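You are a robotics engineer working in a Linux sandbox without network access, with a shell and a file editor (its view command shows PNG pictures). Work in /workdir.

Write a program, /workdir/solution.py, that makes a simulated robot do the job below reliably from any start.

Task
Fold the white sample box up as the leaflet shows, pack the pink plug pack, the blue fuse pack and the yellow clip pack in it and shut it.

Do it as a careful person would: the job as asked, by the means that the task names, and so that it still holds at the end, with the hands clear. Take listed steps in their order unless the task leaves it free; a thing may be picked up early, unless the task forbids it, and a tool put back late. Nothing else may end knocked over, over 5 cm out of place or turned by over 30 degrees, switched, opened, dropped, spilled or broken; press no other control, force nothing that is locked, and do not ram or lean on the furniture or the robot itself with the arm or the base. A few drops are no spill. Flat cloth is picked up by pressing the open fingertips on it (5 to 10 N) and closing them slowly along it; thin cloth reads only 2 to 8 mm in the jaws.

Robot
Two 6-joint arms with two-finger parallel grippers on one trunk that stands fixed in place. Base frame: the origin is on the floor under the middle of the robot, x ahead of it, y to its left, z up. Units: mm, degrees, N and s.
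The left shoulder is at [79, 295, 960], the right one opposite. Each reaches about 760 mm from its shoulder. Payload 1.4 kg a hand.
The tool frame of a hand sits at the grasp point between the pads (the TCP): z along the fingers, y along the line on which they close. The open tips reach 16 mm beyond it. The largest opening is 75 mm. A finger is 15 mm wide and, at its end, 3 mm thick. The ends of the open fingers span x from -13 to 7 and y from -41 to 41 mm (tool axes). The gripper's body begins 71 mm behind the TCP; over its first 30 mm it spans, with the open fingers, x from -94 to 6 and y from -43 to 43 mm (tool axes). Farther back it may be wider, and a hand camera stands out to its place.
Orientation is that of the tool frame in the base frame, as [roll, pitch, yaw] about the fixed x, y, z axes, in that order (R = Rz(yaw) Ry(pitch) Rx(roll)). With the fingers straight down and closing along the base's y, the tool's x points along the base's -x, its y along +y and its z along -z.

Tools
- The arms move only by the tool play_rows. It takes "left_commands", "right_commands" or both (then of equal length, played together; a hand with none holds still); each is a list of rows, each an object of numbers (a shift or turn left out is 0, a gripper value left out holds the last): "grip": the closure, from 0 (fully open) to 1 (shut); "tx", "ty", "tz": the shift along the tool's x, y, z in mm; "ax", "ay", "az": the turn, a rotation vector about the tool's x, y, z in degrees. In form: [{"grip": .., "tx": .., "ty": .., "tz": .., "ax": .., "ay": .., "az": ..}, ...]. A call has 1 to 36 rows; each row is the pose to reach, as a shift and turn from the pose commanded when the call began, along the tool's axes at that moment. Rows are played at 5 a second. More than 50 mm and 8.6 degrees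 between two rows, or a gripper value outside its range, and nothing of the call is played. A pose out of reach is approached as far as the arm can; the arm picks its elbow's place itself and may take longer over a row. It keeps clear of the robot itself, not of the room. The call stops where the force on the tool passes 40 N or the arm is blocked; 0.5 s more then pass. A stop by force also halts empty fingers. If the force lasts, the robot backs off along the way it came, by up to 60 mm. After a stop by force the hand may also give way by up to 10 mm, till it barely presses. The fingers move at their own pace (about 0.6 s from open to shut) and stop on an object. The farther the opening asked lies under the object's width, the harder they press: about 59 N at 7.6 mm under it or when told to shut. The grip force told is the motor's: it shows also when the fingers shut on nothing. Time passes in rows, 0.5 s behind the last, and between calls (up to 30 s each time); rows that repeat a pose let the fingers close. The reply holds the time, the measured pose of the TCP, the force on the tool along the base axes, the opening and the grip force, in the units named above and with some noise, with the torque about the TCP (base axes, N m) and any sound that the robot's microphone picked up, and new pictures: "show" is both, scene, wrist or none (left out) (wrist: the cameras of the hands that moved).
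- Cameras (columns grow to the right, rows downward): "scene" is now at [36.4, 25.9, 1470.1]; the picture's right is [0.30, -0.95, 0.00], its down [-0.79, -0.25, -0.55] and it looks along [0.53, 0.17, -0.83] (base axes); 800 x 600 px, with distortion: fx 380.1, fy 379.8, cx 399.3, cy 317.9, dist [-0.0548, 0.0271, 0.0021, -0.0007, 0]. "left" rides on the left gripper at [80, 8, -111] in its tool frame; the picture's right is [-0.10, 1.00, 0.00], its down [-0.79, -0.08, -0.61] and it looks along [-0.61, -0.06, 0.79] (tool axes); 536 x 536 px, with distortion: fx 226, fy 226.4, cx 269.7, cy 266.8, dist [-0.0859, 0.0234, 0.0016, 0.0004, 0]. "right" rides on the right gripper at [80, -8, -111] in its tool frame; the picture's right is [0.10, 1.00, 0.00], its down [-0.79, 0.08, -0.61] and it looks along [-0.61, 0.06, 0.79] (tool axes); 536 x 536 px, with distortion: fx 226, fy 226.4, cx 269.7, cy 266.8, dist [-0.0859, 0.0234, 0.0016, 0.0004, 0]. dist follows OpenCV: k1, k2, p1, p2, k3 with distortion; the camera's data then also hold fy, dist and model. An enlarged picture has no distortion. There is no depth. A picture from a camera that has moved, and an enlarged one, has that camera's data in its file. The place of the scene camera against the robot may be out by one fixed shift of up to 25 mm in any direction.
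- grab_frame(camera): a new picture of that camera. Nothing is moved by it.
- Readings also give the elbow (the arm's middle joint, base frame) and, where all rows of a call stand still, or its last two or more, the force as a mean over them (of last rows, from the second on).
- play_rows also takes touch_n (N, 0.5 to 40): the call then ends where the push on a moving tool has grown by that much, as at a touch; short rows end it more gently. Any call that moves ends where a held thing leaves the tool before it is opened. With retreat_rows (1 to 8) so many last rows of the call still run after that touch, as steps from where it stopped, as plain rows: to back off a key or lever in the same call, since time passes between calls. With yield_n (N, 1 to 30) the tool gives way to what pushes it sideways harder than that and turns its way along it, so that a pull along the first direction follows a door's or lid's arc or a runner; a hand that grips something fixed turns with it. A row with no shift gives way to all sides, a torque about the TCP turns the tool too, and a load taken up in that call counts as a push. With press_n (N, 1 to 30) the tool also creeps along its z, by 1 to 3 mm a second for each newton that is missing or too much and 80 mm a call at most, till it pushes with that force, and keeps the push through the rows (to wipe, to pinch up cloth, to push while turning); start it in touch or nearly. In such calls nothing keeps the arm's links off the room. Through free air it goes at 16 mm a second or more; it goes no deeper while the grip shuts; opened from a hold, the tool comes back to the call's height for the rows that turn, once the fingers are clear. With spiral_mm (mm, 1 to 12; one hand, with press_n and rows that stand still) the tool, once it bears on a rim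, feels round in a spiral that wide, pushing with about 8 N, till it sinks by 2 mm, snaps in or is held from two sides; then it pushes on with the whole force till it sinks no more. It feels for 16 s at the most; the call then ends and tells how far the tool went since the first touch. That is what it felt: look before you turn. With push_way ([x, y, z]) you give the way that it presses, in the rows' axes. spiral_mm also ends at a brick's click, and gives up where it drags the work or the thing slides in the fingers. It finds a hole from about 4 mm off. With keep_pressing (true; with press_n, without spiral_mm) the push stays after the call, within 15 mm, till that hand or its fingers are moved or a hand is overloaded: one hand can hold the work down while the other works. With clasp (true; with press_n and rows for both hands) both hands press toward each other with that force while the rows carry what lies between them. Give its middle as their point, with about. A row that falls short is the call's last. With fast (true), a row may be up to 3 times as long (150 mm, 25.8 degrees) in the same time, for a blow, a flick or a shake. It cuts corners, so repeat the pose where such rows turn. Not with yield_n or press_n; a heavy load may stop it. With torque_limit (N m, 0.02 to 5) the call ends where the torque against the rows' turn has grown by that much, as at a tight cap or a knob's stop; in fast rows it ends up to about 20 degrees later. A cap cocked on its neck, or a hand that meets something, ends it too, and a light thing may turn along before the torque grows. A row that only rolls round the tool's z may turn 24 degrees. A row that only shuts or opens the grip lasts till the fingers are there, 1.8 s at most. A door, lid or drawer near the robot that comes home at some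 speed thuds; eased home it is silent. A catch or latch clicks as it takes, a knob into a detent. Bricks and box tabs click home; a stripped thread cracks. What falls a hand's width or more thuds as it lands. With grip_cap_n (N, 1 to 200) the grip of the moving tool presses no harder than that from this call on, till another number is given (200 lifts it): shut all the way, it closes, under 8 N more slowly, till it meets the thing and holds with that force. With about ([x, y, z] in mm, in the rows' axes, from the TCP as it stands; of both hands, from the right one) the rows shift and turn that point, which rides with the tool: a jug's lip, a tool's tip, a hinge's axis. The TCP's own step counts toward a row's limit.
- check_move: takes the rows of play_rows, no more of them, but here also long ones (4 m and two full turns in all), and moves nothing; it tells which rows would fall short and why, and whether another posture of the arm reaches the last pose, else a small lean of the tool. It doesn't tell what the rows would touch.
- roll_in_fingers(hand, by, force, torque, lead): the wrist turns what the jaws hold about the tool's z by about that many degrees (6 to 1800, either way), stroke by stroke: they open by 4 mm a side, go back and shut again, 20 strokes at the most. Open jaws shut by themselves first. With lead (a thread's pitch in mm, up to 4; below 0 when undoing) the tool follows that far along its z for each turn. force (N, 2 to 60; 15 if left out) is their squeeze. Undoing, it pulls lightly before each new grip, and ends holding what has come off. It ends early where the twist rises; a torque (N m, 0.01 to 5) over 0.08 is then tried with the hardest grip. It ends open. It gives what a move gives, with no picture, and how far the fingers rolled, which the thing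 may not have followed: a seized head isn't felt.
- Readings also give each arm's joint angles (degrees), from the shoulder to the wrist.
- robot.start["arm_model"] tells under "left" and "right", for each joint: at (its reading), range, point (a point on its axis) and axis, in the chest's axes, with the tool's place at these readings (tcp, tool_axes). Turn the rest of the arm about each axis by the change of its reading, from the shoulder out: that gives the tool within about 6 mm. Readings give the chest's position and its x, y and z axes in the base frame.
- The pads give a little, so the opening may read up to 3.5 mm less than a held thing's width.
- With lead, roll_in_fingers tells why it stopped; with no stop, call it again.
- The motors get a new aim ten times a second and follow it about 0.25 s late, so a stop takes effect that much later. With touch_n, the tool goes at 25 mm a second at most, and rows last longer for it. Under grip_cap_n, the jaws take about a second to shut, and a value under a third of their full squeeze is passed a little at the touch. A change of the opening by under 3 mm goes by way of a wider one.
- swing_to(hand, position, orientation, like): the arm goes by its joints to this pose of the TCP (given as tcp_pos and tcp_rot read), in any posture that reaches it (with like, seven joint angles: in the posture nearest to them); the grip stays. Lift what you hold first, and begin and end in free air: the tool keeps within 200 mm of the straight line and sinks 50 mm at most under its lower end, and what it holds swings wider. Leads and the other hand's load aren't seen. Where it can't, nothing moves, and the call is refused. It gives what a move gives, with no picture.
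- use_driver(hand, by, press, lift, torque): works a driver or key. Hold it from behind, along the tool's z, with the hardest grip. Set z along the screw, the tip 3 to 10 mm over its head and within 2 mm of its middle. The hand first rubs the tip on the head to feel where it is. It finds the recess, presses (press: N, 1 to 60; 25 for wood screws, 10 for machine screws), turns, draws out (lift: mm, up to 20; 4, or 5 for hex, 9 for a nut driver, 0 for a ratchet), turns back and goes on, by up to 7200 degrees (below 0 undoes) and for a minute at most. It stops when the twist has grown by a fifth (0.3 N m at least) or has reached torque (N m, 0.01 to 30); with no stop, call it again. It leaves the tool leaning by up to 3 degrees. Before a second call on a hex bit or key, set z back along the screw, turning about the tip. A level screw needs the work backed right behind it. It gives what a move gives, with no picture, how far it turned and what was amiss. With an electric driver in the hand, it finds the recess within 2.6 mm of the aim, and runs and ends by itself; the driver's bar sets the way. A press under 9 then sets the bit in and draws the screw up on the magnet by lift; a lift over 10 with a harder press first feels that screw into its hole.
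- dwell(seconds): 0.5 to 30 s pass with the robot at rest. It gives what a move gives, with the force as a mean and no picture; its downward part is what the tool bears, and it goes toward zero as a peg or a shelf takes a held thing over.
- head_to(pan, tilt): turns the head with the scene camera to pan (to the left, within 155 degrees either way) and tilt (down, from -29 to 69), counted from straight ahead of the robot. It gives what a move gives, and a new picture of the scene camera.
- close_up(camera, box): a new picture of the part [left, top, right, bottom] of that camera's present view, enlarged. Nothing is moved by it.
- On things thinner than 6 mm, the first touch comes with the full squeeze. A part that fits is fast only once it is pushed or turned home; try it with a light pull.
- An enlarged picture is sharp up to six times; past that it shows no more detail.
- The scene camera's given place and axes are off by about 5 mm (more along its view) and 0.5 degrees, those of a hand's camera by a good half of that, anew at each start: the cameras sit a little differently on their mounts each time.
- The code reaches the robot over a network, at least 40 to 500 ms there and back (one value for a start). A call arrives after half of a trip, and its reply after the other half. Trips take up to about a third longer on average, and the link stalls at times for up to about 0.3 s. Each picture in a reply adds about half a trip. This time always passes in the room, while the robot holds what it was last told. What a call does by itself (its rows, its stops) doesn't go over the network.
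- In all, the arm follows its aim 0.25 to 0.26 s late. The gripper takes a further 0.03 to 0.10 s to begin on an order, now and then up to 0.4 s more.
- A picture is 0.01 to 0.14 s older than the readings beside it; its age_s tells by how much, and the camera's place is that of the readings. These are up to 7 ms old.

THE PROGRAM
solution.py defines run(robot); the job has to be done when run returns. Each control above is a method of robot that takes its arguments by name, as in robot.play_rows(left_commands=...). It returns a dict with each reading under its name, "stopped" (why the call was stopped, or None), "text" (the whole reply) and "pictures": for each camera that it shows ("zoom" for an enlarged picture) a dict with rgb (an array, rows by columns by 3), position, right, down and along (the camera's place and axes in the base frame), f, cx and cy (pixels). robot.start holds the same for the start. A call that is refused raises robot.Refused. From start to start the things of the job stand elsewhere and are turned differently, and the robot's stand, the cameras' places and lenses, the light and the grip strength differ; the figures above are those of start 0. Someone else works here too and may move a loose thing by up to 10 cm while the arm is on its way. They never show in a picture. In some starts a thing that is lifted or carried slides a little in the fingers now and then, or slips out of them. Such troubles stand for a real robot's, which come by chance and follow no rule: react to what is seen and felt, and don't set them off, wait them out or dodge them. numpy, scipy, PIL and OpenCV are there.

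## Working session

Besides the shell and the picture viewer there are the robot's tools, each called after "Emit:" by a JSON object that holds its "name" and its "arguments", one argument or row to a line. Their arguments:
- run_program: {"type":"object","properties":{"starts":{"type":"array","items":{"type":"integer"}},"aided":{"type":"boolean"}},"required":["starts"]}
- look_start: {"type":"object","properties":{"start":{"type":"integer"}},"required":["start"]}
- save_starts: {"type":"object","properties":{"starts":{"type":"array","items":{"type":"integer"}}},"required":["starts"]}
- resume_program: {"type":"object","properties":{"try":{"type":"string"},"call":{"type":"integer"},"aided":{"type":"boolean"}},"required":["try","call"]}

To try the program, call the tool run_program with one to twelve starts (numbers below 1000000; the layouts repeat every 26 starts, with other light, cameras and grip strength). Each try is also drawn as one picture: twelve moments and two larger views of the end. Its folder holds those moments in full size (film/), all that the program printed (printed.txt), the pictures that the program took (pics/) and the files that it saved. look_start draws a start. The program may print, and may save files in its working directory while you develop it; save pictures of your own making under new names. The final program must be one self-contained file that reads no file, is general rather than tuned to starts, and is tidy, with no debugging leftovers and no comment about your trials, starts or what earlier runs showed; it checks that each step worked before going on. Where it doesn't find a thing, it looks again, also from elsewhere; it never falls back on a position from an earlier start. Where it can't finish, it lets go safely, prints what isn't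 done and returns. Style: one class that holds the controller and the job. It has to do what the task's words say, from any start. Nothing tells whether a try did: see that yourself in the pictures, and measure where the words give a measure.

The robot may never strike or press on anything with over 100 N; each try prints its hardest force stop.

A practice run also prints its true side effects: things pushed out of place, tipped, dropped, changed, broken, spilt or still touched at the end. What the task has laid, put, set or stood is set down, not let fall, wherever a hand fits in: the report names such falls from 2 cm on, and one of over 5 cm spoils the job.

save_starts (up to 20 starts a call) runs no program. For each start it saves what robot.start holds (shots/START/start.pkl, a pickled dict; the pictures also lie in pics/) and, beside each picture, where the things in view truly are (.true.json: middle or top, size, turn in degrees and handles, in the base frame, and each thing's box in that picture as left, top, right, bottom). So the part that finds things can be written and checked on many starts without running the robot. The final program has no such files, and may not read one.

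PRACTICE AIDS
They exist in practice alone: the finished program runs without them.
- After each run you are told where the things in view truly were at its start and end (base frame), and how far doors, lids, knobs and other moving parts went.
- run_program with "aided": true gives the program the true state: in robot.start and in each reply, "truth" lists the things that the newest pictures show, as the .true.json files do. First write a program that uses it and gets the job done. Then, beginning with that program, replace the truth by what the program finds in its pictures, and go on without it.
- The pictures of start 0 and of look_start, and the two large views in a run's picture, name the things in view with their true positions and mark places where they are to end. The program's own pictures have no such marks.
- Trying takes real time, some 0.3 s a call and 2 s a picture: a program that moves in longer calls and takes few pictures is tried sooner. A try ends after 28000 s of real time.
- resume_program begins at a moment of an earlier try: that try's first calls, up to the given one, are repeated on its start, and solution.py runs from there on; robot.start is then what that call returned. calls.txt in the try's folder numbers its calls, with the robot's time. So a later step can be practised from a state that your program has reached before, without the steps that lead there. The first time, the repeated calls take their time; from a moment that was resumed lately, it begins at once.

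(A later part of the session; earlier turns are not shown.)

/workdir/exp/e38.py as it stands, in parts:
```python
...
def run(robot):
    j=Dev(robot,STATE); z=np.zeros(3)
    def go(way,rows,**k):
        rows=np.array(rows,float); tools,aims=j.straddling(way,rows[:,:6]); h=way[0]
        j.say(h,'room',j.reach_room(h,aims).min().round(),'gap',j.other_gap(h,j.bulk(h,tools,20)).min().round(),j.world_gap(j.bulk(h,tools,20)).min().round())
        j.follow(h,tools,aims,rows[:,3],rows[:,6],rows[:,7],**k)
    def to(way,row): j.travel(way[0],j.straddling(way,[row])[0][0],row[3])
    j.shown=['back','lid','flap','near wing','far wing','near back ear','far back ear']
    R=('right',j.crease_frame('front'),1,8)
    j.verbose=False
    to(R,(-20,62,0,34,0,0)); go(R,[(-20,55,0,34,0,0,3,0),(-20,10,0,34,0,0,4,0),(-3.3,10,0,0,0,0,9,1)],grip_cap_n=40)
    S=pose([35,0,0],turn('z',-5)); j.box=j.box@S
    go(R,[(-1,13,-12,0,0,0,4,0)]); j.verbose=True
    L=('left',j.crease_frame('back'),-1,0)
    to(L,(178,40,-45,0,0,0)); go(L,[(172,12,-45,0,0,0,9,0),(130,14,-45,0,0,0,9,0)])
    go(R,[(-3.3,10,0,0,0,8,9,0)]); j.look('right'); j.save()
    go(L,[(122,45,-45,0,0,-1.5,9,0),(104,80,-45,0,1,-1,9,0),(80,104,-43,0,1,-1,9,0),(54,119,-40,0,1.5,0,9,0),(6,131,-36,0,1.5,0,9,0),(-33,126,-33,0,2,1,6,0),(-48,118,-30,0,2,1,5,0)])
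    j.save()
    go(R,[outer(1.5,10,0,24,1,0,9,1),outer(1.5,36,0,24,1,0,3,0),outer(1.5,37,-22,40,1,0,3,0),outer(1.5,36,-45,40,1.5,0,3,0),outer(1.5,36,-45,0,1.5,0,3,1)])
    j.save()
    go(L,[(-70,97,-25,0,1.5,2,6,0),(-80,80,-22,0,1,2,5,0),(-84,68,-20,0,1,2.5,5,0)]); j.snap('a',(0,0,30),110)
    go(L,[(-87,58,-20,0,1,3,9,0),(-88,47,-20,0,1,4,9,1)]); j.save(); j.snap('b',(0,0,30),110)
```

```bash
cd /workdir && cat src/35_shift.py src/40_fold.py src/45_ears.py src/90_dev.py build.py dry.py
```

```text
    # ---------------------------------------------------------------- bringing the box within reach

    def pinch_reach(self, panel, shifts):
        """How much room the arms would have for pinching a panel after each of some shifts of the box."""
        width, places = PINCHES[panel]
        rows = [(-2, 70, 0, PINCH_PUSH, PINCH_PULL, 0), (24, 30, 0, PINCH_PUSH, PINCH_PULL, 0)]
        return np.max([self.pinch_room((hand, shifts @ self.crease_frame(panel, along), flip, tilt), 70 - width, rows)[1].min(-1)
                       for hand, along, flip, tilt in product(HANDS, places[-2:], (1, -1), TILTS[:3])], 0)

    def bring_in_reach(self, panels):
        """Slide the box, if need be, to the nearest free place where these panels can be pinched."""
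        if min(self.pinch_reach(p, pose()) for p in panels) > 2:
            return
        x, y, yaw = (a.ravel() for a in np.meshgrid(np.arange(-90, 31, 10), np.arange(-100, 61, 20), np.arange(-20, 21, 5)))
        shifts = pose(np.c_[x, y, 0 * x], turn("z", yaw))
        reach = np.min([self.pinch_reach(p, shifts) for p in panels], 0)
        k = (np.minimum(reach, 10) - 0.1 * np.hypot(x, y) - 0.25 * abs(yaw)).argmax()
        self.say('shift', x[k], y[k], yaw[k], reach[k])
        self.slide_box(shifts[k])

    def slide_box(self, shift):
        """Take the box by its near side and slide it over the table."""
        wall, plans = self.panel_pose("near side"), []
        for hand, y, flip, tilt in product(HANDS, (0, 20, -20), (1, -1), (0, 15, -15, 30, -30)):
            grasp = placed(apply(wall, (-101, y, CARD / 2)), turn("y", self.angle["near side"] - 90) @ turn("x", tilt)
                           @ turn("z", 90 * flip) @ DOWN, (0, 0, 8))
            bulk = self.bulk(hand, np.array([grasp, shift @ grasp]), 30)
            room = min(self.reach_room(hand, np.array([grasp, shift @ grasp])).min(), self.world_gap(bulk).min(), 25)
            plans.append((room - 0.3 * abs(tilt) - 0.1 * abs(y) + 3 * (hand == "left"), hand, grasp))
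        _, hand, grasp = max(plans, key=lambda p: p[0])
        self.park(other(hand))
        self.travel(hand, grasp @ pose([0, 0, -35]), 34)
        self.move(hand, [grasp], 10.0)
        self.move(hand, [], opening=0, rest=4, grip_cap_n=30)
        self.move(hand, [pose([0, 0, 3]) @ shift @ grasp, shift @ grasp], 6.0, rest=1)
        self.move(hand, [shift @ grasp] * 4 + [shift @ grasp @ pose([0, 0, -50])], 15.0, 40)
        self.box = self.box @ shift
        self.look(hand, ["near side"])

    # ---------------------------------------------------------------- folding a panel with one hand

    @staticmethod
    def crease_frame(panel, along=0.0):
        """A frame on the table under a panel's crease, with x toward its free edge."""
        _, point, axis, _ = PANELS[panel]
        return pose([*point, 0], turn("z", np.degrees(np.arctan2(axis[0], -axis[1])))) @ pose([0, along, 0])

    def pinch_poses(self, way, inset, rows, most=MOST_GIVE):
        """Poses and aims of a hand whose inner fingertip stands on the card, inset from a crease.

        A row holds the inward roll, the opening, the tip's height over the card, the push down, the pull inward
        and the share of the push that the outer fingertip bears.
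        """
        hand, crease, flip, tilt = way
        roll, opening, height, down, inward, share = np.array(rows, float).T
        upright, zero = turn("x", tilt) @ turn("z", 90 * flip) @ DOWN, 0 * roll
        inner = np.c_[zero + np.clip(-40 * upright[2, 0], -6, 7), flip * opening / 2, zero + TIP]
        lift = CARD + height + 2 * np.sin(np.radians(np.maximum(roll, 0)))
        tools = crease[..., None, :, :] @ placed(np.c_[zero - inset, zero, lift], turn("y", -roll) @ upright, inner)
        forces = np.c_[-inward, zero, -down] @ inv(crease[..., :3, :3])
        return tools, self.pushing(hand, tools, forces, inner - np.outer(share * flip * opening, [0, 1, 0]), most)

    def pinch_room(self, way, inset, rows):
        """The poses of a pinch, and how much room the arm has at each."""
        tools, aims = self.pinch_poses(way, inset, rows, PASSING_GIVE)
        return tools, np.minimum(self.reach_room(way[0], tools) - 3, self.reach_room(way[0], aims))

    def pinch_strength(self, way, inset):
        """The share of a pinch's usual forces that the soft arm can bring up."""
        tools, aims = self.pinch_poses(way, inset, [(0, FULL_OPENING, 0, PINCH_PUSH, PINCH_PULL, 0)], np.inf)
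        return min(1.0, 0.85 * PASSING_GIVE / norm((aims - tools)[0, :3, 3]))

    @staticmethod
    def pinched_angle(width, inset, roll, opening):
        """How far a panel is bent when the outer finger bears on it."""
        beyond = opening - inset * np.cos(np.radians(roll)) - CARD / 2
        if beyond > 0:
            return roll + np.degrees(np.arccos(min(beyond / width, 1)))
        return roll + 90 + np.degrees(np.arctan2(-beyond, inset * np.sin(np.radians(roll)) + CARD))

    def plan_pinch(self, panel, inset, openings):
        """How far a pinch can roll, and the hand, place, way round and tilt that suit it best."""
        rolls, others = np.arange(-2, 31, 4), [n for n in self.raised() if panel not in (n, PANELS[n][0]) and "ear" not in n]
        rows = [(r, openings[int(r > 10)], 0, PINCH_PUSH, PINCH_PULL, 0) for r in rolls]
        best = (-np.inf, 0, None)
        for tilt, hand, (rank, along), flip in product(TILTS, HANDS, enumerate(PINCHES[panel][1]), (1, -1)):
            way = hand, self.crease_frame(panel, along), flip, tilt
            heading = (inv(self.box @ way[1]) @ self.where(hand))[1, 0]
            bonus = 3 * (hand == "left") - flip * heading - 0.7 * rank - 0.25 * abs(tilt - 22 * flip * (panel == "rim"))
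            if 35 + bonus <= best[0]:
                continue
            tools, room = self.pinch_room(way, inset, rows)
            if room[0] > 0:
                bulk = self.bulk(hand, tools, openings[1])
                room = np.min([room, self.world_gap(bulk) - 3] + [self.card_gap(bulk, [n]) - 3 for n in others], 0)
            top = rolls[np.cumprod(room > 0) > 0].max(initial=-99)
            score = min(top, 30) + min(room[0], 20) / 4 + bonus + 20 * (self.pinch_strength(way, inset) - 1)
            if score > best[0]:
                best = (score, top, way)
        return best[1:]

    def pinch(self, panel, goal):
        """Stand one fingertip beside a crease, take the panel's edge with the other, and roll and close the hand."""
        creases = ["rim", "inner"] if panel == "rim" else [panel]
        width, angle = PINCHES[panel][0], np.radians(sum(self.angle[n] for n in creases))
        edge = width * np.cos(angle) + CARD / 2 * np.sin(angle)
        inset = min(FULL_OPENING - 5 - edge, 35 if panel == "rim" else width + 6)
        span = inset + edge
        top, way = self.plan_pinch(panel, inset, (span, span - 10 - 40 * np.sin(angle)))
        if top < 14:
            raise Stuck("the box's %s is out of reach" % panel)
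        hand, wide = way[0], FULL_OPENING
        shut = max((w for w in range(4, 60) if self.pinched_angle(width, inset, top, w) >= goal), default=4)
        tools, aims = self.pinch_poses(way, inset - np.array([5, 4, 0]), [
            (-2.3, wide, 12 + width * np.sin(angle), 0, 0, 0), (-2.3, wide, -6, 0, 0, 0), (-2.3, wide, 0, 0.8 * PINCH_PUSH, 2, 0.35)])
        self.park(other(hand))
        self.travel(hand, tools[0], wide)
        self.move(hand, aims[1:], 12.0)
        rolls = np.linspace(3, top, 2 + int(top / 8))
        spans = np.maximum(span - rolls * (0.3 + 0.8 * np.sin(angle)), shut)
        pull = np.interp(np.degrees(angle), (15, 30), (PINCH_PULL, 0.6 * PINCH_PULL))
        rows = [(-2.3, span, 0, PINCH_PUSH, pull * t, 0.45 - 0.3 * t) for t in (0.4, 0.6, 0.7, 0.8, 0.9, 1)]
        rows += [(r, w, 0, PINCH_PUSH, np.interp(r, (10, 25), (pull, 4)), -0.1) for r, w in zip(rolls, spans)]
        most = np.r_[[MOST_GIVE] * 5, np.interp([0, *rolls], (10, 25), (PASSING_GIVE, 125))]
        closing = list(self.pinch_poses(way, inset, rows, most[:, None])[1])
        held, *opening = self.pinch_poses(way, inset, [
            (top, w, 0, down, inward, 0) for w, down, inward in (((spans[-1] + 2 * shut) / 3, PINCH_PUSH, 3), (
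                (shut + wide) / 2, 16, 0), (wide, 14, 0), (wide, 12, 0), (wide, 8, 0), (wide, 0, 0))])[1]
        grip = PINCH_GRIP * self.pinch_strength(way, inset)
        if np.degrees(angle) > 50:
            light = self.pinch_poses(way, inset, [(top, shut, 0, 14, 3, 0)], 70)[1][0]
            self.move(hand, closing + [held] * 8 + [light], 40.0, shut, grip_cap_n=grip)
            self.note(hand, way[1], way[2], width)
            self.reading = self.robot.dwell(seconds=30)
            self.note(hand, way[1], way[2], width)
            self.move(hand, opening, 40.0, wide)
        else:
            closing += [held] * (MOST_ROWS - len(self.rows_for(hand, closing + [held] + opening, 40.0, 0)[0]) + 1)
            self.move(hand, closing + opening, 40.0, [shut] * len(closing) + [wide] * len(opening), grip_cap_n=grip)
        self.move(hand, self.pinch_poses(way, inset, [(top - 8, wide, 15, 0, 0, 0), (0, wide, 65, 0, 0, 0)])[0], opening=wide)
        self.look(hand, creases)

    def bend(self, panel, goal, enough):
        """Bend a panel over toward one angle till it springs back no farther than to another."""
        for _ in range(5):
            self.pinch(panel, goal)
            if self.angle[panel] + (panel == "rim") * self.angle["inner"] >= enough:
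                return
        raise Stuck("the box's %s would not fold up" % panel)

    # ---------------------------------------------------------------- the ears

    def against(self, panel, angles, rotations, point, opening=0.0):
        """Poses in which the fingers touch a panel's outer face with their tip by a point of it, and where they touch."""
        frame, balls = self.panel_pose(panel, angles), self.finger_balls(opening)
        local = placed([*point, 0], frame[:3, :3].T @ rotations, (0, 0, TIP))
        centres = balls[:, :3] @ np.swapaxes(local[..., :3, :3], -1, -2) + local[..., None, :3, 3]
        depths = centres[..., 2] + balls[:, 3] - 3 * np.maximum(self.beside(panel, centres) - 2, 0)
        local[..., 2, 3] -= depths.max(-1)
        return frame @ local, np.take_along_axis(centres, depths.argmax(-1)[..., None, None], -2)[..., 0, :2]

    def ear_strokes(self, ear):
        """The ways in which either hand can sweep an ear inward, best first.

        The fingers have to bear low on the ear, or the side tips inward and the ear jams on the floor.
        """
        side, (x, y), _, _ = PANELS[ear]
        stages = [{ear: -14}, {ear: 0}] + [{ear: a, side: self.angle[side] + 7 * np.cos(np.radians(a))}
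                                           for a in np.linspace(15, EAR_SWEEP, 8)]
        way, lean, spin = (a.ravel() for a in np.meshgrid(np.arange(0, 360, 20), np.arange(8, 57, 8), np.arange(0, 360, 20)))
        rotations = turn("z", way) @ turn("y", lean) @ turn("z", spin) @ DOWN
        tools, touches = (np.stack(a, 1) for a in zip(*[
            self.against(ear, s, rotations, (np.sign(x) * np.interp(s[ear], (60, 120), (83, 86)), y + 34 * np.sign(y)))
            for s in stages]))
        tipping = ((abs(touches[:, 2:5, 0]) - 71.5) / abs(touches[:, 2:5, 1] - y)).max(1)
        forces = [self.panel_pose(ear, s)[:3, 2] * 1.7 * (s[ear] > 0) for s in stages]
        strokes = []
        for hand in HANDS:
            aims = self.pushing(hand, tools, forces)
            room = np.minimum(self.reach_room(hand, tools) - 3, self.reach_room(hand, aims)).min(1)
            for k in np.flatnonzero((room > 5) & (tipping < 0.5)):
                bulk = self.bulk(hand, tools[k, ::3], 0)
                gaps = [self.card_gap(bulk, [n]) + 10 for n in self.raised() if n != ear]
                least = min(room[k], 20, np.min(gaps + [self.world_gap(bulk)]), (bulk[0][..., 2] - bulk[1]).min() * 2.5)
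                cost = 0.1 * lean[k] + 6 * ((hand == "left") != (y > 0)) + 30 * tipping[k]
                strokes.append((least - cost, hand, tools[k], aims[k], np.zeros(len(stages))))
        return sorted(strokes, key=lambda s: -s[0]), stages[3::2]

    def fold_ear(self, ear):
        """Sweep an ear far into the box, so that it stays across the box's end."""
        end = np.sign(PANELS[ear][1][1])
        for _ in range(2):
            strokes, stages = self.ear_strokes(ear)
            hand, tools, aims, _ = self.hold_for(strokes, [(0, -end * y) for y in (40, 85, 130)], 12, stages)
            self.travel(hand, pose([0, 0, 45]) @ tools[0], 0)
            self.move(hand, aims, 12.0)
            self.st('swept', hand, (0, 0, 16), hand)
            self.reading = self.robot.dwell(seconds=5)
            self.move(hand, [*tools[:-7:-1], pose([0, 0, 60]) @ tools[-6]], 15.0)
            self.angle[ear] = 0.6 * (EAR_SWEEP - 20)
            self.look(hand, [ear, PANELS[ear][0]])
            if self.angle[ear] >= 68:
                return
        raise Stuck("the box's %s would not fold in" % ear)

import pickle, base64, time
np.set_printoptions(precision=1,suppress=True,linewidth=200)
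TN={'':'floor','front wall':'front','wall top':'rim','inner wall':'inner','back wall':'back','lid':'lid','lid flap':'flap'}
for a,b in (('left','near'),('right','far')):
    TN.update({a+' side':b+' side',a+' front ear':b+' front ear',a+' back ear':b+' back ear',a+' lid wing':b+' wing'})
def short(n): return ''.join(w[0] for w in n.split()).upper() if ' ' in n else n
class Spy:
    def __init__(s,r,n=0): s.r=r; s.n=n; s.start=r.start; s.Refused=r.Refused; s.truth={}; s.fresh={}; s.log=open('log.txt','w'); s.calls=[]
    def __getattr__(s,k):
        f=getattr(s.r,k)
        def g(**kw):
            s.n+=1
            r=f(**kw)
            for t in r.get('truth') or []:
                n=t['name']
                if n.startswith('white sample box') and n[17:] in TN: n=TN[n[17:]]
                s.truth[n]=t
            if r.get('truth'): s.fresh={TN.get(t['name'][17:]):t for t in r['truth'] if t['name'].startswith('white sample box')}
            odd=[l for l in r['text'].split('\n') if not l.startswith(('left_','right_','clock','chest','head')) and 'joints allow' not in l and 'stops so far' not in l and 'an f, cx' not in l]
            print(s.n,k,r.get('clock'),[ (np.array(r[h+'_wrist_force']).tolist(),r[h+'_gripper_width']) for h in HANDS if h+'_wrist_force' in r],odd,r.get('stopped') or '',file=s.log,flush=True)
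            for c,p in (r.get('pictures') or {}).items(): p['call']=s.n
            return r
        return g
class Dev(BoxJob):
    def __init__(s,robot,state=None):
        if state:
            s.unsure=set(); s.__dict__.update(pickle.loads(base64.b64decode(state))); s.robot=Spy(robot,s.ncall); s.reading=s.saved_reading
            s.scene['rgb']=np.zeros((600,800,3),np.uint8)
        else: super().__init__(Spy(robot))
    def state(s):
        d={k:v for k,v in s.__dict__.items() if k not in('robot','reading') and not callable(v)}
        d['saved_reading']={k:v for k,v in s.reading.items() if k not in('pictures','truth')}; d['ncall']=s.robot.n
        d['scene']={k:v for k,v in s.scene.items() if k!='rgb'}
        return d
    def save(s,tag=''):
        s.reading=s.robot.dwell(seconds=0.5)
        pickle.dump(s.state(),open(f'state_{s.robot.n}.pkl','wb')); s.say('saved',s.robot.n,tag)
    def move(s,*a,**k):
        r=super().move(*a,**k)
        with open('states.pkl','ab') as f: pickle.dump((s.robot.n,pickle.dumps(s.state())),f)
        return r
    def say(s,*a): print('#',*a,file=s.robot.log,flush=True)
    def tr(s):
        f=s.robot.fresh
        o=' '.join(f"{short(n)}={t['now']:.1f}" for n,t in f.items() if n and 'now' in t and abs(t['now'])>1.5)
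        if 'floor' in f: t=f['floor']; o+=f" | box {t['centre']} {t['yaw']} tilt {t.get('tilt')}"
        return o
    def st(s,tag,h,pt=(0,0,16),cam=None):
        if cam: s.robot.grab_frame(camera=cam)
        B=inv(s.box)
        s.say(s.robot.n,tag,h,'aim',apply(B@s.aim(h),pt),'at',apply(B@s.where(h),pt),'F',s.force(h),'gap %.0f/%.0f'%tuple(s.gap(*[s.bulk(k,B@f(k),s.opening[k]) for k in HANDS]) for f in (s.where,s.aim)),s.tr() if cam else '')
    verbose=True; holder=None
    def note(s,h,C,flip,W):
        if not s.verbose: return
        w=s.reading[h+'_gripper_width']; g=s.reading[h+'_grip_force']; P=inv(s.box@C)@s.where(h); roll=np.degrees(np.arcsin(-flip*P[2,1]))
        i=apply(P,(0,flip*w/2,16)); o=apply(P,(0,-flip*w/2,16)); F=s.force(h)@C[:3,:3]
        if w>72: return
        s.robot.grab_frame(camera=h)
        s.say(s.robot.n,h[0],flip,'w %.0f g %.0f roll %.0f tilt %.0f'%(w,g,roll,np.degrees(np.arcsin(P[1,2]))),'in',i[::2],'out',o[::2],'F',F.round(),'est %.0f'%s.pinched_angle(W,-i[0],roll,w),s.tr().split('|')[0])
    def trace(s,h,miss,extra):
        if not s.verbose or DRY: return
        s.robot.grab_frame(camera=h); f=s.robot.fresh
        s.say(s.robot.n,'miss',miss,'ex',extra.round(),'F',s.force(h).round(),'w%.0f'%s.reading[h+'_gripper_width'],' '.join(f"{short(n)}={f[n]['now']:.0f}" for n in s.shown if n in f))
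    shown=['front','rim','inner','near front ear','far front ear','near side','far side']
    def true_state(s,fresh):
        ang={**getattr(s,'true_angle',dict.fromkeys(PANELS,0.)),**{n:t['now'] for n,t in fresh.items() if n and 'now' in t}}; s.true_angle=ang
        names=[n for n in fresh if n and 'centre' in fresh[n]]
        mid=lambda n:(np.min(PANELS[n][3],0)+np.max(PANELS[n][3],0))/2
        names=[n for n in names if 'wing' not in n and n!='inner']
        a=np.array([apply(s.panel_pose(n,ang),[*mid(n),1.5]) for n in names])[:,:2]; b=np.array([fresh[n]['centre'] for n in names])[:,:2]
        za=(a-a.mean(0))@[1,1j]; zb=(b-b.mean(0))@[1,1j]; yaw=np.degrees(np.angle((zb*za.conj()).sum())); R=turn('z',yaw)
        return pose([*(b.mean(0)-R[:2,:2]@a.mean(0)),750],R),ang
    true_table=pose([458.36,42.52,750],turn('z',-4.73))
    def look(s,h,panels=()):
        if h=='scene': s.robot.grab_frame(camera='scene'); pic,cam=s.enlarge(apply(s.box,[(x,y,0) for x in (-125,125) for y in (-165,260)]))
        else: pic,cam=s.hand_view(h)
        if DRY:
            for n in panels: s.angle[n]=min(95,s.angle[n]+25)
            return True
        B,ang=s.true_state(s.robot.fresh); B=inv(s.true_table)@B
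        pickle.dump(dict(pic=pic,cam=cam,hand=h,box=s.box,angle=dict(s.angle),tbox=B,tangle=ang,panels=panels,state=s.state()),open(f'look_{s.robot.n:03d}.pkl','wb'))
        s.box=B; s.angle=dict(ang)
        s.say(s.robot.n,'LOOK',to_step(B)[[0,1,5]],' '.join(f'{short(n)}={a:.0f}' for n,a in ang.items() if abs(a)>1)); return True
    def snap(s,tag,c=(0,40,0),r=170):
        p,_=s.enlarge(apply(s.box,np.array(c)+np.array([[r*.7,0,0],[-r*.7,0,0],[0,r,0],[0,-r,0]])))
        cv2.imwrite(f'snap_{s.robot.n:03d}_{tag}.jpg',p['rgb'][...,::-1])
def tool(p,yaw=0,lx=0,ly=0,pt=(0,0,16)):
    R=Rotation.from_rotvec([-ly,lx,0],degrees=True).as_matrix()@turn('z',yaw)@DOWN
    return pose(np.array(p)-R@pt,R)
def at(p,R,pt): return pose(np.array(p)-R@pt,R)
def watch(j,h,p,tag,r=50):
    v=j.lens[h]; cam=j.where(h)@j.mount[h]@from_step(j.mount_error[h])
    u=np.clip(j.project(v,cam,apply(j.box,p)),r,535-r)
    z=j.robot.close_up(camera=h,box=[int(a) for a in (*(u-r),*(u+r))])['pictures']['zoom']
    cv2.imwrite(f'w_{j.robot.n:03d}_{tag}.jpg',z['rgb'][::-1,::-1,::-1])
def lens(j):
    j.lens={h:{k:v for k,v in j.robot.grab_frame(camera=h)['pictures'][h].items() if k!='rgb'} for h in HANDS}
DRY=False
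import sys,glob,base64
parts=sorted(glob.glob('src/[0-8]*.py'))
src=''.join(open(p).read() for p in parts)
if len(sys.argv)>1:
    src+='\n'+open('src/90_dev.py').read()
    src+='\nSTATE=%r\n'%(base64.b64encode(open(sys.argv[2],'rb').read()).decode() if len(sys.argv)>2 else None)
    src+=open(sys.argv[1]).read()
    src+='''
_run=run
def run(robot):
    try: _run(robot)
    except Stuck as e: print('STUCK',e)
'''
else: src=src.rstrip()+'\n\n\ndef run(robot):\n    BoxJob(robot).run()\n'
compile(src,'solution.py','exec')
open('solution.py','w').write(src)
open('core.py','w').write(''.join(open(p).read() for p in parts))
# dry run of the dev build against a mock robot: catches crashes and row limits
import os,sys,pickle,base64,numpy as np,time
sys.path.insert(0,'/workdir')
import solution as S
from solution import *
start=pickle.load(open('/workdir/shots/7/start.pkl','rb'))
os.makedirs('/tmp/dry',exist_ok=True); os.chdir('/tmp/dry')
class Mock:
    Refused=KeyError
    def __init__(s):
        s.start=start; st=pickle.loads(base64.b64decode(STATE)) if STATE else None
        s.r=dict(st['saved_reading'] if st else start); s.t=0
        s.cmd=dict(st['command']) if st else {h:pose(start[h+'_tcp_pos'],Rotation.from_euler('xyz',start[h+'_tcp_rot'],degrees=True).as_matrix()) for h in HANDS}
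    def out(s,**k):
        for h in HANDS:
            s.r[h+'_tcp_pos']=s.cmd[h][:3,3].tolist(); s.r[h+'_tcp_rot']=Rotation.from_matrix(s.cmd[h][:3,:3]).as_euler('xyz',degrees=True).tolist()
        tr=[dict(name='white sample box '+n,now=45.,centre=[458,42,751],yaw=-5) for n in TN]
        return dict(s.r,text='',stopped=None,truth=tr,clock=round(s.t,1),**k)
    def play_rows(s,**k):
        for h in HANDS:
            rows=k.get(h+'_commands')
            if not rows: continue
            assert 1<=len(rows)<=36; last=np.eye(4); s.t+=len(rows)/5+.7
            for r in rows:
                P=from_step([r[a] for a in ('tx','ty','tz','ax','ay','az')]); d=to_step(inv(last)@P); last=P
                assert norm(d[:3])<50 and norm(d[3:])<8.6 and 0<=r['grip']<=1,(d,r)
            s.cmd[h]=s.cmd[h]@last; s.r[h+'_gripper_width']=75*(1-r['grip'])
        return s.out()
    def swing_to(s,hand,position,orientation,**k):
        s.cmd[hand]=pose(position,Rotation.from_euler('xyz',orientation,degrees=True).as_matrix()); return s.out()
    def dwell(s,seconds): assert .5<=seconds<=30; s.t+=seconds; return s.out()
    def grab_frame(s,camera): return s.out(pictures={camera:dict(start['pictures'][camera])})
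    def head_to(s,**k): return s.grab_frame('scene')
    def close_up(s,camera,box): return s.out(pictures={'zoom':dict(start['pictures'][camera])})
S.DRY=True
t=time.time(); S.run(Mock()); print('dry ok %.0fs'%(time.time()-t))
if len(sys.argv)>1: os.system("grep '^#' log.txt | grep -E '%s' | cut -c1-170"%sys.argv[1])
```

```bash
cd /workdir && cat src/20_see.py; cat exp/e3.py; cat rect.py off.py
```

```text
    # ---------------------------------------------------------------- the cameras

    @staticmethod
    def camera_pose(picture):
        axes = np.array([picture["right"], picture["down"], picture["along"]], float).T
        return pose(picture["position"], Rotation.from_matrix(axes).as_matrix())

    @staticmethod
    def project(picture, camera, points):
        local = (np.asarray(points, float) - camera[:3, 3]) @ camera[:3, :3]
        depth = np.maximum(local[..., 2], 0.35 * norm(local, axis=-1))
        x, y = local[..., 0] / depth, local[..., 1] / depth
        if picture.get("dist") is not None:
            k1, k2, p1, p2, k3 = picture["dist"]
            r2 = x * x + y * y
            k = 1 + r2 * (k1 + r2 * (k2 + r2 * k3))
            x, y = x * k + 2 * p1 * x * y + p2 * (r2 + 2 * x * x), y * k + p1 * (r2 + 2 * y * y) + 2 * p2 * x * y
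        return np.stack([picture["f"] * x + picture["cx"], picture.get("fy", picture["f"]) * y + picture["cy"]], -1)

    @staticmethod
    def whiteness(picture, blur):
        return cv2.GaussianBlur(np.asarray(picture["rgb"]).min(2).astype(np.float32), (0, 0), blur)

    @staticmethod
    def sample(image, pixels):
        return map_coordinates(image, [pixels[..., 1], pixels[..., 0]], order=1, mode="nearest")

    def top_view(self, picture, camera, image, xs, ys, height):
        """The image as seen from straight above on a level plane: rows along y, columns along x."""
        x, y = np.meshgrid(xs, ys)
        pixels = self.project(picture, camera, np.stack([x, y, np.full(x.shape, height)], -1)).astype(np.float32)
        return cv2.remap(image, pixels[..., 0], pixels[..., 1], cv2.INTER_LINEAR)

    def enlarge(self, points):
        """An enlarged scene picture that holds these points of the table frame, and its camera in that frame."""
        pixels = self.project(self.scene, self.scene_base @ self.camera_pose(self.scene), points)
        size = np.array(self.scene["rgb"].shape[1::-1])
        half = size * np.clip((np.ptp(pixels, axis=0) / size).max() * 0.55, 1 / 12, 0.5)
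        middle = np.clip((pixels.min(0) + pixels.max(0)) / 2, half, size - half)
        reply = self.robot.close_up(camera="scene", box=[int(v) for v in (*(middle - half), *(middle + half))])
        picture = reply["pictures"]["zoom"]
        return picture, self.scene_base @ self.camera_pose(picture)

    def hand_view(self, hand):
        """A picture of a hand's camera, and that camera in the table frame."""
        picture = self.robot.grab_frame(camera=hand)["pictures"][hand]
        read = self.camera_pose(picture) @ inv(self.mount[hand])
        return picture, self.true_pose(hand, read) @ self.mount[hand] @ from_step(self.mount_error[hand])

    # ---------------------------------------------------------------- finding the flat blank

    @staticmethod
    def blank_mask(xs, ys, yaw=0.0):
        """Which cells of a grid the flat blank covers."""
        mask = np.zeros((len(ys), len(xs)), np.uint8)
        for _, _, _, outline in PANELS.values():
            corners = (np.array(outline) @ turn("z", yaw)[:2, :2].T - [xs[0], ys[0]]) / (xs[1] - xs[0])
            cv2.fillPoly(mask, [np.round(corners * 16).astype(np.int32)], 1, shift=4)
        return mask

    @staticmethod
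    def rim_points(outline, spacing):
        """Points along an outline, and their outward normals."""
        corners = np.c_[outline, np.zeros(len(outline))]
        points, normals = [], []
        for a, b in zip(corners, np.roll(corners, -1, 0)):
            count = int(norm(b - a) / spacing)
            points += [a + (b - a) * (k + 0.5) / count for k in range(count)]
            normals += [np.cross(unit(b - a), [0, 0, 1])] * count
        return np.array(points), np.array(normals)

    def blank_edges(self):
        """The cut edges of the flat blank."""
        grid = np.arange(-300, 300, 0.5)
        mask = self.blank_mask(grid, grid)
        points, normals = map(np.vstack, zip(*[self.rim_points(p[3], 4.0) for p in PANELS.values()]))
        beyond = np.round((points + 1.5 * normals + 300) * 2).astype(int)
        cut = mask[beyond[:, 1], beyond[:, 0]] == 0
        return map(np.vstack, zip((points[cut], normals[cut]), *[self.rim_points(slot, 4.0) for slot in SLOTS]))

    def search_blank(self, picture):
        """The blank's rough pose in the base frame, and how well its shape matches there."""
        camera, image = self.camera_pose(picture), self.whiteness(picture, 1.0)
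        xs, ys, grid = np.arange(0, 1000, 6.0), np.arange(-700, 800, 6.0), np.arange(-282, 283, 6.0)
        heights = np.arange(600, 901, 30.0)
        views = [self.top_view(picture, camera, image, xs, ys, z) for z in heights]
        best = (0.0, None)
        for yaw in range(-60, 61, 4):
            inside = self.blank_mask(grid, grid, yaw)
            around = cv2.dilate(inside, np.ones((7, 7), np.uint8)) - inside
            rim = inside - cv2.erode(inside, np.ones((7, 7), np.uint8))
            kernel = (inside / inside.sum() + rim / rim.sum() - 2 * around / around.sum()).astype(np.float32) / 2
            for z, view in zip(heights, views):
                _, score, _, (col, row) = cv2.minMaxLoc(cv2.filter2D(view, -1, kernel, borderType=cv2.BORDER_REPLICATE))
                if score > best[0]:
                    best = (score, pose([xs[col], ys[row], z - CARD], turn("z", yaw)))
        return best

    def fit_blank(self, picture, camera, slack, on_hand=False):
        """The camera's pose against the flat blank, from a guess; also the share of its edges that were found."""
        points, normals = self.blank_edges()
        size = np.array(picture["rgb"].shape[1::-1])

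        def outline(guess, every=1):
            at, out = points[::every].copy(), normals[::every]
            at[:, 2] = np.where(((guess[:3, 3] - at) * out).sum(1) > 0, 0.0, CARD)
            pixels = self.project(picture, guess, at)
            along = unit(self.project(picture, guess, at + np.cross([0, 0, 0.5], out)) - pixels)
            seen = ((pixels > 6) & (pixels < size - 6)).all(1)
            if on_hand:
                seen &= ~self.behind_own_hand(picture, pixels)
            return at[seen], pixels[seen], along[seen, ::-1] * [-1, 1]

        def contrast(guess):
            _, pixels, out = outline(guess, 3)
            return np.clip(self.sample(soft, pixels - 5 * out) - self.sample(soft, pixels + 5 * out), -20, 80).sum()

        soft, sharp = self.whiteness(picture, 3.0), self.whiteness(picture, 0.7)
        tries = np.linspace(-slack, slack, 13)
        camera = max((camera @ from_step([0, 0, 0, x, y, z]) for x in tries for y in tries for z in (-3, 0, 3)),
                     key=contrast)
        for reach in (14, 10, 6, 3, 3):
            at, pixels, out = outline(camera)
            offsets = np.arange(-reach, reach + 0.01, 0.25)
            line = pixels[:, None] + out[:, None] * offsets[:, None]
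            fall = self.sample(sharp, line - out[:, None]) - self.sample(sharp, line + out[:, None])
            pick = (fall * np.exp(-(offsets / max(1.7 * reach, 12)) ** 2)).argmax(1)
            found = (fall.max(1) > 15) & (pick > 0) & (pick < len(offsets) - 1)
            if found.sum() < 40:
                return camera, 0.0
            edge = line[found, pick[found]]
            fit = least_squares(lambda s: ((self.project(picture, camera @ from_step(s), at[found]) - edge)
                                           * out[found]).sum(1), np.zeros(6), loss="cauchy", f_scale=reach / 6)
            camera = camera @ from_step(fit.x)
        return camera, (abs(fit.fun) < 1.5).sum() / len(at)

    @staticmethod
    def behind_own_hand(picture, pixels):
        """Which pixels of a hand's camera its own gripper may cover."""
        x, y = abs(pixels[..., 0] - picture["cx"]) / picture["f"], (pixels[..., 1] - picture["cy"]) / picture["f"]
        return (y > -0.19) & (x < 0.52 + y)

    def find_blank(self):
        """Find the flat blank with the scene camera and lay the table frame on it."""
        for pan, tilt in ((8, 58), (35, 58), (-25, 58), (8, 42)):
            self.reading = self.robot.head_to(pan=pan, tilt=tilt)
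            self.scene = self.reading["pictures"]["scene"]
            score, guess = self.search_blank(self.scene)
            if score < 15:
                continue
            self.scene_base = inv(guess)
            picture, camera = self.enlarge([(x, y, 0) for x in (-125, 125) for y in (-165, 260)])
            camera, share = self.fit_blank(picture, camera, 1.2)
            if share > 0.6:
                self.scene_base = camera @ inv(self.camera_pose(picture))
                seen = inv(self.scene_base)
                self.table = pose(seen[:3, 3], turn("z", np.degrees(np.arctan2(seen[1, 0], seen[0, 0]))))
                self.arm_base = {h: inv(self.table) for h in HANDS}
                return
        raise Stuck("the flat box was not found")

    # ---------------------------------------------------------------- learning where the hands truly are

    def sight_fingertips(self, hand):
        """Note the rays from a hand's camera to its open fingertips, seen against the white card."""
        view = self.robot.start["pictures"][hand]
        half = self.reading[hand + "_gripper_width"] / 2 + 1.4
        tips = np.array([[6.5, -half, 15.5], [6.5, half, 15.5]])
        middle = self.project(view, self.mount[hand], tips).mean(0)
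        reply = self.robot.close_up(camera=hand, box=[int(v) for v in (*(middle - 85), *(middle + 85))])
        picture = reply["pictures"]["zoom"]
        image, rays = self.whiteness(picture, 0.7), []
        for u, v in self.project(picture, self.mount[hand], tips):
            cols, rows = np.arange(u - 40, u + 40, 0.25), np.arange(v - 40, v + 50, 0.25)
            patch = self.sample(image, np.stack(np.meshgrid(cols, rows), -1))
            dark, light = np.percentile(patch, (3, 70))
            _, labels, stats, _ = cv2.connectedComponentsWithStats((patch < (dark + light) / 2).astype(np.uint8))
            finger = 1 + stats[1:, cv2.CC_STAT_AREA].argmax()
            top = stats[finger, cv2.CC_STAT_TOP]
            across = cols[labels[min(top + 32, len(rows) - 1)] == finger]
            if top == 0 or light - dark < 40 or not 32 <= len(across) <= 100:
                return False
            rays.append([(across.mean() - picture["cx"]) / picture["f"], (rows[top] - picture["cy"]) / picture["f"]])
        self.tip_rays[hand] = tips, np.array(rays)
        return True

    def fit_arm(self, hand):
        """Fit the errors of an arm's joints, base and camera mount to all its sightings of the blank."""
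        reads, cameras = map(np.array, zip(*self.sightings[hand]))
        joints = self.inverse(hand, reads)
        usual = np.array([0.7, 0.7, 1, 4, 4, 4, 20, 20, 20, 0.6, 0.6, 1.2, 2.5, 2.5, 2.5, 0.3, 0.3, 0.3])
        shoulder = pose(self.shoulder[hand])

        def misfit(scaled):
            errors = scaled * usual
            self.joint_error[hand], self.mount_error[hand] = errors[:6], errors[12:]
            self.arm_base[hand] = inv(self.table) @ shoulder @ from_step(errors[6:12]) @ inv(shoulder)
            tool_in_camera = inv(self.mount[hand] @ from_step(errors[12:]))
            tools = self.arm_base[hand] @ self.forward(hand, joints + errors[:6])
            parts = [(to_step(inv(tools) @ cameras @ tool_in_camera) / [1, 1, 1, 0.3, 0.3, 0.3]).ravel(), scaled]
            if hand in self.tip_rays:
                tips = apply(tool_in_camera, self.tip_rays[hand][0])
                parts.append((tips[:, :2] / tips[:, 2:] - self.tip_rays[hand][1]).ravel() / 0.001)
            return np.concatenate(parts)

        return misfit(least_squares(misfit, np.zeros(18), loss="soft_l1", f_scale=3.0).x)

def tool(p,yaw=0,lx=0,ly=0,pt=(0,0,16)):
    # lx,ly: lean of the hand's body toward +x / +y of the box
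    R=Rotation.from_rotvec([-ly,lx,0],degrees=True).as_matrix()@turn('z',yaw)@DOWN
    return pose(np.array(p)-R@pt,R)
def run(robot):
    j=Dev(robot); t0=time.time()
    for h,s in (('left',1),('right',-1)): j.swing(h,pose([230,s*430,1000],DOWN))
    j.find_blank(); j.say('table',j.table[:3,3],to_step(j.table)[5],time.time()-t0)
    for h,s in (('left',1),('right',-1)):
        sh=apply(inv(j.table),j.shoulder[h]); u=unit(sh[:2]); az=np.degrees(np.arctan2(-u[1],-u[0])); v=np.array([-u[1],u[0]])
        for k,(p,yaw,a,b) in enumerate([([0,20,110],0,25,0),([-20,0,45],0,25,0),([60,0,40],-40,30,0),([-60,0,40],40,15,20),([0,60*s,40],40,30,-20),([0,-60,40],-40,40,20),([0,0,40],0,40,0)]):
            l=a*u+b*v; P=tool(p,az+yaw,*l)
            j.move(h,[P],rest=1)
            pic,cam=j.hand_view(h); cam2,share=j.fit_blank(pic,cam,7 if k==0 else 2,True)
            if share>.6: j.sightings[h].append((j.camera_pose(pic)@inv(j.mount[h]),cam2))
            if k and h not in j.tip_rays: j.say('tips',j.sight_fingertips(h))
            r=j.fit_arm(h)
            j.say(h,k,'room %.0f'%j.joint_room(h,P),'share %.2f'%share,'pred err',to_step(j.mount[h]@inv(cam)@cam2@inv(j.mount[h])),j.joint_error[h],j.mount_error[h],'%.0f'%(time.time()-t0))
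        j.say(r[:42].reshape(-1,6).std(0),r[-4:])
        j.move(h,[tool([-60,s*220,150],az,*(20*u))],opening=0)
    j.save()
from core import *
import pickle
POSES=[[509.47,207.41,-24.04],[523.08,91.5,6.13],[438.55,36.56,9.38],[494.17,110.5,20.1],[447.91,195.56,15.83],[422.86,188.62,11.77],[481.6,126.06,-20.94],[458.36,42.52,-4.73],[410.2,37.25,-17.57],[549.2,150.11,25.99],[374.6,131.08,-7.47],[404.28,164.1,11.22],[499.37,137.39,0.96]]
class R: pass
def job(s,cls=BoxJob):
    r=R(); r.start=pickle.load(open(f'shots/{s}/start.pkl','rb')); r.Refused=KeyError; j=cls(r)
    x,y,a=POSES[s]; j.table=pose([x,y,750],turn('z',a)); j.arm_base={h:inv(j.table) for h in HANDS}; j.scene_base=inv(j.table); return j
if __name__=='__main__':
    ims=[]
    for s in range(12):
        j=job(s); p=j.scene; cam=j.scene_base@j.camera_pose(p)
        xs=np.arange(-200,260,2.); ys=np.arange(-420,360,2.)
        v=j.top_view(p,cam,np.asarray(p['rgb']),xs,ys,0).transpose(1,0,2)[::-1,::-1].copy()
        for x in (-150,-125,125,150,175): cv2.line(v,(0,int((258-x)/2)),(390,int((258-x)/2)),(255,0,0),1)
        cv2.putText(v,str(s),(3,18),0,.7,(255,255,0),2); ims.append(v)
    cv2.imwrite('pics/m.jpg',np.vstack([np.hstack(ims[i:i+4]) for i in (0,4,8)])[...,::-1])
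import sys,importlib,pickle,time
import solution as S
from solution import *
class R: pass
def offline():
    r=R(); r.start=None; r.Refused=KeyError; j=Dev(r,STATE); j.say=print; return j
```

```bash
cd /workdir && sed -i 's/,(6,131,-36,0,1.5,0,9,0),(-33,126,-33,0,2,1,6,0),(-48,118,-30,0,2,1,5,0)\])/,(6,131,-40,0,1.5,0,9,0),(-28,127,-42,0,2,1,6,0)])/' exp/e38.py && ./b e38 060 410 'room'
```

```text
# right room 38.0 gap 344.0 73.0
# right room 46.0 gap 403.0 70.0
# left room 26.0 gap 239.0 -28.0
# right room 35.0 gap 224.0 73.0
# left room 34.0 gap 31.0 25.0
# right room 30.0 gap 39.0 62.0
# left room 32.0 gap 42.0 118.0
# left room 33.0 gap 27.0 97.0
dry ok 1s
```

Emit:
{"name": "resume_program", "arguments": {
  "try": "runs/060_start7",
  "call": 410,
  "aided": true
}}

```text
start 7: the program ran to its end; ended at 976 s after 86 calls; force stops 2, the hardest at 40 N; side effects: sample box front is still touched; sample box lid is still touched; picture: runs/061_start7/film.png
truly, at the start (base frame, mm): white sample box middle [458.0, 43.0, 751.0], turned -5.0 degrees; pink plug pack middle [357.0, -225.0, 759.0], turned -95.0 degrees; white sample box inside top [458.0, 44.0, 753.0], turned -5.0 degrees; blue fuse pack middle [452.0, -289.0, 759.0], turned 8.0 degrees; yellow clip pack middle [484.0, -187.0, 759.0], turned -68.0 degrees; blue trial plug middle [405.0, -365.0, 794.0], turned -90.0 degrees; white sample box left side middle [365.0, 50.0, 751.0], turned to -0.0 degrees (shut 90.0, open 0.0); white sample box left front ear middle [358.0, -35.0, 751.0], turned to -0.0 degrees (shut 90.0, open 0.0); red trial plug middle [405.0, -430.0, 794.0], turned -90.0 degrees; white sample box left back ear middle [372.0, 133.0, 751.0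], turned to 0.0 degrees (shut 90.0, open 0.0); white sample box inner wall middle [447.0, -90.0, 751.0], turned to 0.0 degrees (shut 90.0, open 0.0); white twin adaptor middle [507.0, -400.0, 786.0], turned -90.0 degrees; white sample box front wall middle [451.0, -40.0, 751.0], turned to -0.0 degrees (shut 90.0, open 0.0); white sample box wall top middle [449.0, -65.0, 751.0], turned to -0.0 degrees (shut 90.0, open 0.0); white sample box back wall middle [465.0, 126.0, 751.0], turned to -0.0 degrees (shut 90.0, open 0.0); white sample box left lid wing middle [389.0, 213.0, 751.0], turned to 0.0 degrees (shut 90.0, open 0.0)
truly, at the end (base frame, mm): white sample box middle [436.0, 61.0, 751.0], turned -4.0 degrees; pink plug pack middle [357.0, -225.0, 759.0], turned -95.0 degrees; blue fuse pack middle [452.0, -289.0, 759.0], turned 8.0 degrees; yellow clip pack middle [484.0, -187.0, 759.0], turned -68.0 degrees; white sample box wall top middle [431.0, 3.0, 794.0], turned to 90.9 degrees (shut 90.0, open 0.0); white sample box lid flap middle [432.0, 11.0, 811.0], turned to 95.4 degrees (shut 90.0, open 0.0); white sample box lid middle [436.0, 68.0, 811.0], turned to 72.1 degrees (shut 90.0, open 0.0); white sample box front wall middle [431.0, 0.0, 773.0], turned to 89.3 degrees (shut 90.0, open 0.0); white sample box inner wall middle [432.0, 7.0, 773.0], turned to 88.5 degrees (shut 90.0, open 0.0); white sample box left front ear middle [387.0, 7.0, 773.0], turned to 89.5 degrees (shut 90.0, open 0.0); white sample box left lid wing middle [370.0, 66.0, 797.0], turned to 93.1 degrees (shut 90.0, open 0.0); white sample box right side middle [507.0, 56.0, 773.0], turned to 89.2 degrees (shut 90.0, open 0.0); white sample box left side middle [364.0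, 67.0, 773.0], turned to 89.2 degrees (shut 90.0, open 0.0); white sample box back wall middle [441.0, 123.0, 773.0], turned to 90.7 degrees (shut 90.0, open 0.0); white sample box left back ear middle [393.0, 123.0, 773.0], turned to 90.7 degrees (shut 90.0, open 0.0); sample box leaflet middle [700.0, -30.0, 883.0], turned -100.0 degrees
truly, parts that move: white sample box left side turns from 90 (shut) to 0 (open) degrees: -0 at the start, -0 to 89.2 on the way, 89.2 at the end; white sample box left front ear turns from 90 (shut) to 0 (open) degrees: -0 at the start, -0 to 89.9 on the way, 89.5 at the end; white sample box left back ear turns from 90 (shut) to 0 (open) degrees: 0 at the start, 0 to 90.7 on the way, 90.7 at the end; white sample box inner wall turns from 90 (shut) to 0 (open) degrees: 0 at the start, 0 to 89.9 on the way, 88.5 at the end; white sample box front wall turns from 90 (shut) to 0 (open) degrees: -0 at the start, -0 to 90.5 on the way, 89.3 at the end; white sample box wall top turns from 90 (shut) to 0 (open) degrees: -0 at the start, -0 to 90.9 on the way, 90.9 at the end; white sample box back wall turns from 90 (shut) to 0 (open) degrees: -0 at the start, -0.3 to 90.7 on the way, 90.7 at the end; white sample box left lid wing turns from 90 (shut) to 0 (open) degrees: 0 at the start, 0 to 156.7 on the way, 93.1 at the end
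```

```bash
cd /workdir && W=200 ./lg; ./wm 2 - 'snap*.jpg'
```

```text
/workdir/runs/061_start7
# right room 38.0 gap 342.0 73.0
# right room 46.0 gap 402.0 70.0
# left room 26.0 gap 238.0 -28.0
# 423 miss [-0.7 -2.  -2.8] ex [-0. -1. -2.] F [-2. -1.  1.] w8 back=-0 lid=0 flap=96 NW=93 FW=88 NBE=89 FBE=83
# 425 miss [ 0.9 -0.3  3.7] ex [ 0. -1.  1.] F [ 4.  2. -2.] w0 back=-0 lid=0 flap=96 NW=93 FW=88 FBE=83
# right room 35.0 gap 223.0 73.0
# 427 miss [1.6 4.  4. ] ex [1. 2. 2.] F [-1. -2. 10.] w9 back=9 lid=7 flap=96 NW=93 FW=88
# 428 LOOK [-24.3  13.6   0.2] front=90 rim=91 inner=90 back=9 lid=7 flap=96 FS=89 FFE=90 FBE=83 FW=88 NS=89 NFE=90 NBE=89 NW=93
# saved 429 
# left room 33.0 gap 35.0 41.0
# 431 miss [ 0.1 -4.6  1. ] ex [ 0. -3.  1.] F [ 3.  2. -1.] w0 back=15 lid=12 flap=96 NW=93 FW=88
# 433 miss [0.9 0.1 1.2] ex [ 1. -3.  1.] F [-2.  2. -1.] w0 back=30 lid=13 flap=96 NW=93 FW=88
# 435 miss [-0.7  3.9 -2.7] ex [ 0. -0. -0.] F [ 2.  2. -1.] w0 back=45 lid=12 flap=96 NW=93 FW=88
# 437 miss [0.1 0.  3.1] ex [ 0. -0.  2.] F [-2.  2. -0.] w0 back=57 lid=11 flap=96 NW=93 FW=88
# 439 miss [ 0.8  2.4 -0.2] ex [1. 1. 1.] F [2. 1. 0.] w0 back=82 lid=10 flap=96 NW=93 FW=88
# 441 miss [ 1.2 -3.   0.6] ex [ 2. -1.  2.] F [-0.  1.  1.] w0 back=91 lid=16 flap=96 NW=93 FW=88
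# saved 442 
# right room 31.0 gap 34.0 62.0
# 444 miss [-0.2  1.5  0.1] ex [-0.  1.  0.] F [-1. -2.  1.] w24 back=91 lid=15 flap=96 NW=93 FW=88
# 446 miss [-0.2  0.5 13. ] ex [-0.  1.  5.] F [ 0. -0. -1.] w24 back=91 lid=16 flap=96 NW=93 FW=88
# 448 miss [-0.   0.3  6.6] ex [-0.  1.  9.] F [ 0. -2. -2.] w24 back=91 lid=16 flap=96 NW=93 FW=88
# 450 miss [-0.2  0.1  3.1] ex [-0.  1. 11.] F [-0. -1. -1.] w24 back=91 lid=16 flap=96 NW=93 FW=88
# 452 miss [-0.   0.3  2.5] ex [-0.  2. 12.] F [ 0. -0. -1.] w24 back=91 lid=16 flap=96 NW=93 FW=88
# 454 miss [ 1.3  1.5 -2. ] ex [ 0.  3. 11.] F [ 3.  0. -2.] w40 back=91 lid=15 flap=96 NW=93 FW=88
# 456 miss [-0.2 -1.6 -1.2] ex [ 0.  2. 10.] F [-2. -2. -0.] w40 back=91 lid=16 flap=96 NW=93 FW=88
# 458 miss [-2.1 -6.8 -9.5] ex [-1. -3.  5.] F [-1. -1.  1.] w0 back=91 lid=20 flap=96 NW=93 FW=88
# 460 miss [-2.5 -5.7 -9.2] ex [-3. -6.  0.] F [-0.  0.  1.] w0 back=91 lid=20 flap=96 NW=93 FW=88
# 462 miss [-1.8 -3.7 -7.2] ex [-4. -8. -4.] F [-1. -0.  2.] w0 back=91 lid=19 flap=96 NW=93 FW=88
# 464 miss [-1.8 -3.6 -6.8] ex [ -5. -10.  -8.] F [-0. -1.  3.] w0 back=91 lid=19 flap=96 NW=93 FW=88
# saved 465 
# left room 31.0 gap 36.0 118.0
# 467 miss [ 1.5 -2.   3.7] ex [ 1. -1.  2.] F [-2.  2.  0.] w0 back=91 lid=57 flap=96 NW=93 FW=88
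# 469 miss [ 2.  -1.2  1.1] ex [ 2. -2.  3.] F [ 5. -1.  1.] w0 back=91 lid=70 flap=96 NW=93 FW=88
# 471 miss [ 1.8 -3.6 -7.4] ex [ 3. -4. -2.] F [-2.  3.  4.] w0 back=91 lid=72 flap=96 NW=93 FW=88
# 473 miss [ 1.8 -3.5 -7. ] ex [ 4. -6. -6.] F [-0.  3.  6.] w0 back=91 lid=72 flap=96 NW=93 FW=88
# 475 miss [ 1.7 -3.7 -6.2] ex [ 5. -8. -9.] F [-3.  4.  8.] w1 back=91 lid=72 flap=96 NW=93 FW=88
# 477 miss [ 1.6 -3.8 -5.7] ex [  6. -11. -13.] F [-3.  6.  9.] w1 back=91 lid=72 flap=96 NW=93 FW=88
# left room 32.0 gap 21.0 97.0
# 480 miss [  2.   -9.1 -13.8] ex [ 1. -5. -5.] F [0. 4. 9.] w0 back=91 lid=72 flap=96 NW=93 FW=88
# 482 miss [  1.9  -8.7 -13.6] ex [  2. -10. -10.] F [-3.  7. 10.] w0 back=91 lid=72 flap=96 NW=93 FW=88
# 484 miss [  2.   -7.7 -13.7] ex [  4. -15. -15.] F [-5.  9. 13.] w1 back=91 lid=72 flap=96 NW=93 FW=88
# 486 miss [  1.9  -7.5 -13.7] ex [  5. -16. -16.] F [-5.  8. 14.] w1 back=91 lid=72 flap=96 NW=93 FW=88
# 488 miss [  2.1  -8.1 -24.1] ex [  6. -16. -16.] F [-2.  9. 20.] w1 back=91 lid=72 flap=96 NW=93 FW=88
# 490 miss [  2.  -8. -24.] ex [  7. -16. -16.] F [-3.  9. 20.] w1 back=91 lid=72 flap=95 NW=93 FW=88
# 492 miss [  1.8  -7.7 -24.1] ex [  8. -16. -16.] F [-3.  9. 19.] w1 back=91 lid=72 flap=95 NW=93 FW=88
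# 494 miss [  1.6  -7.5 -24. ] ex [  9. -16. -16.] F [-4.  9. 20.] w1 back=91 lid=72 flap=95 NW=93 FW=88
# saved 495 
```

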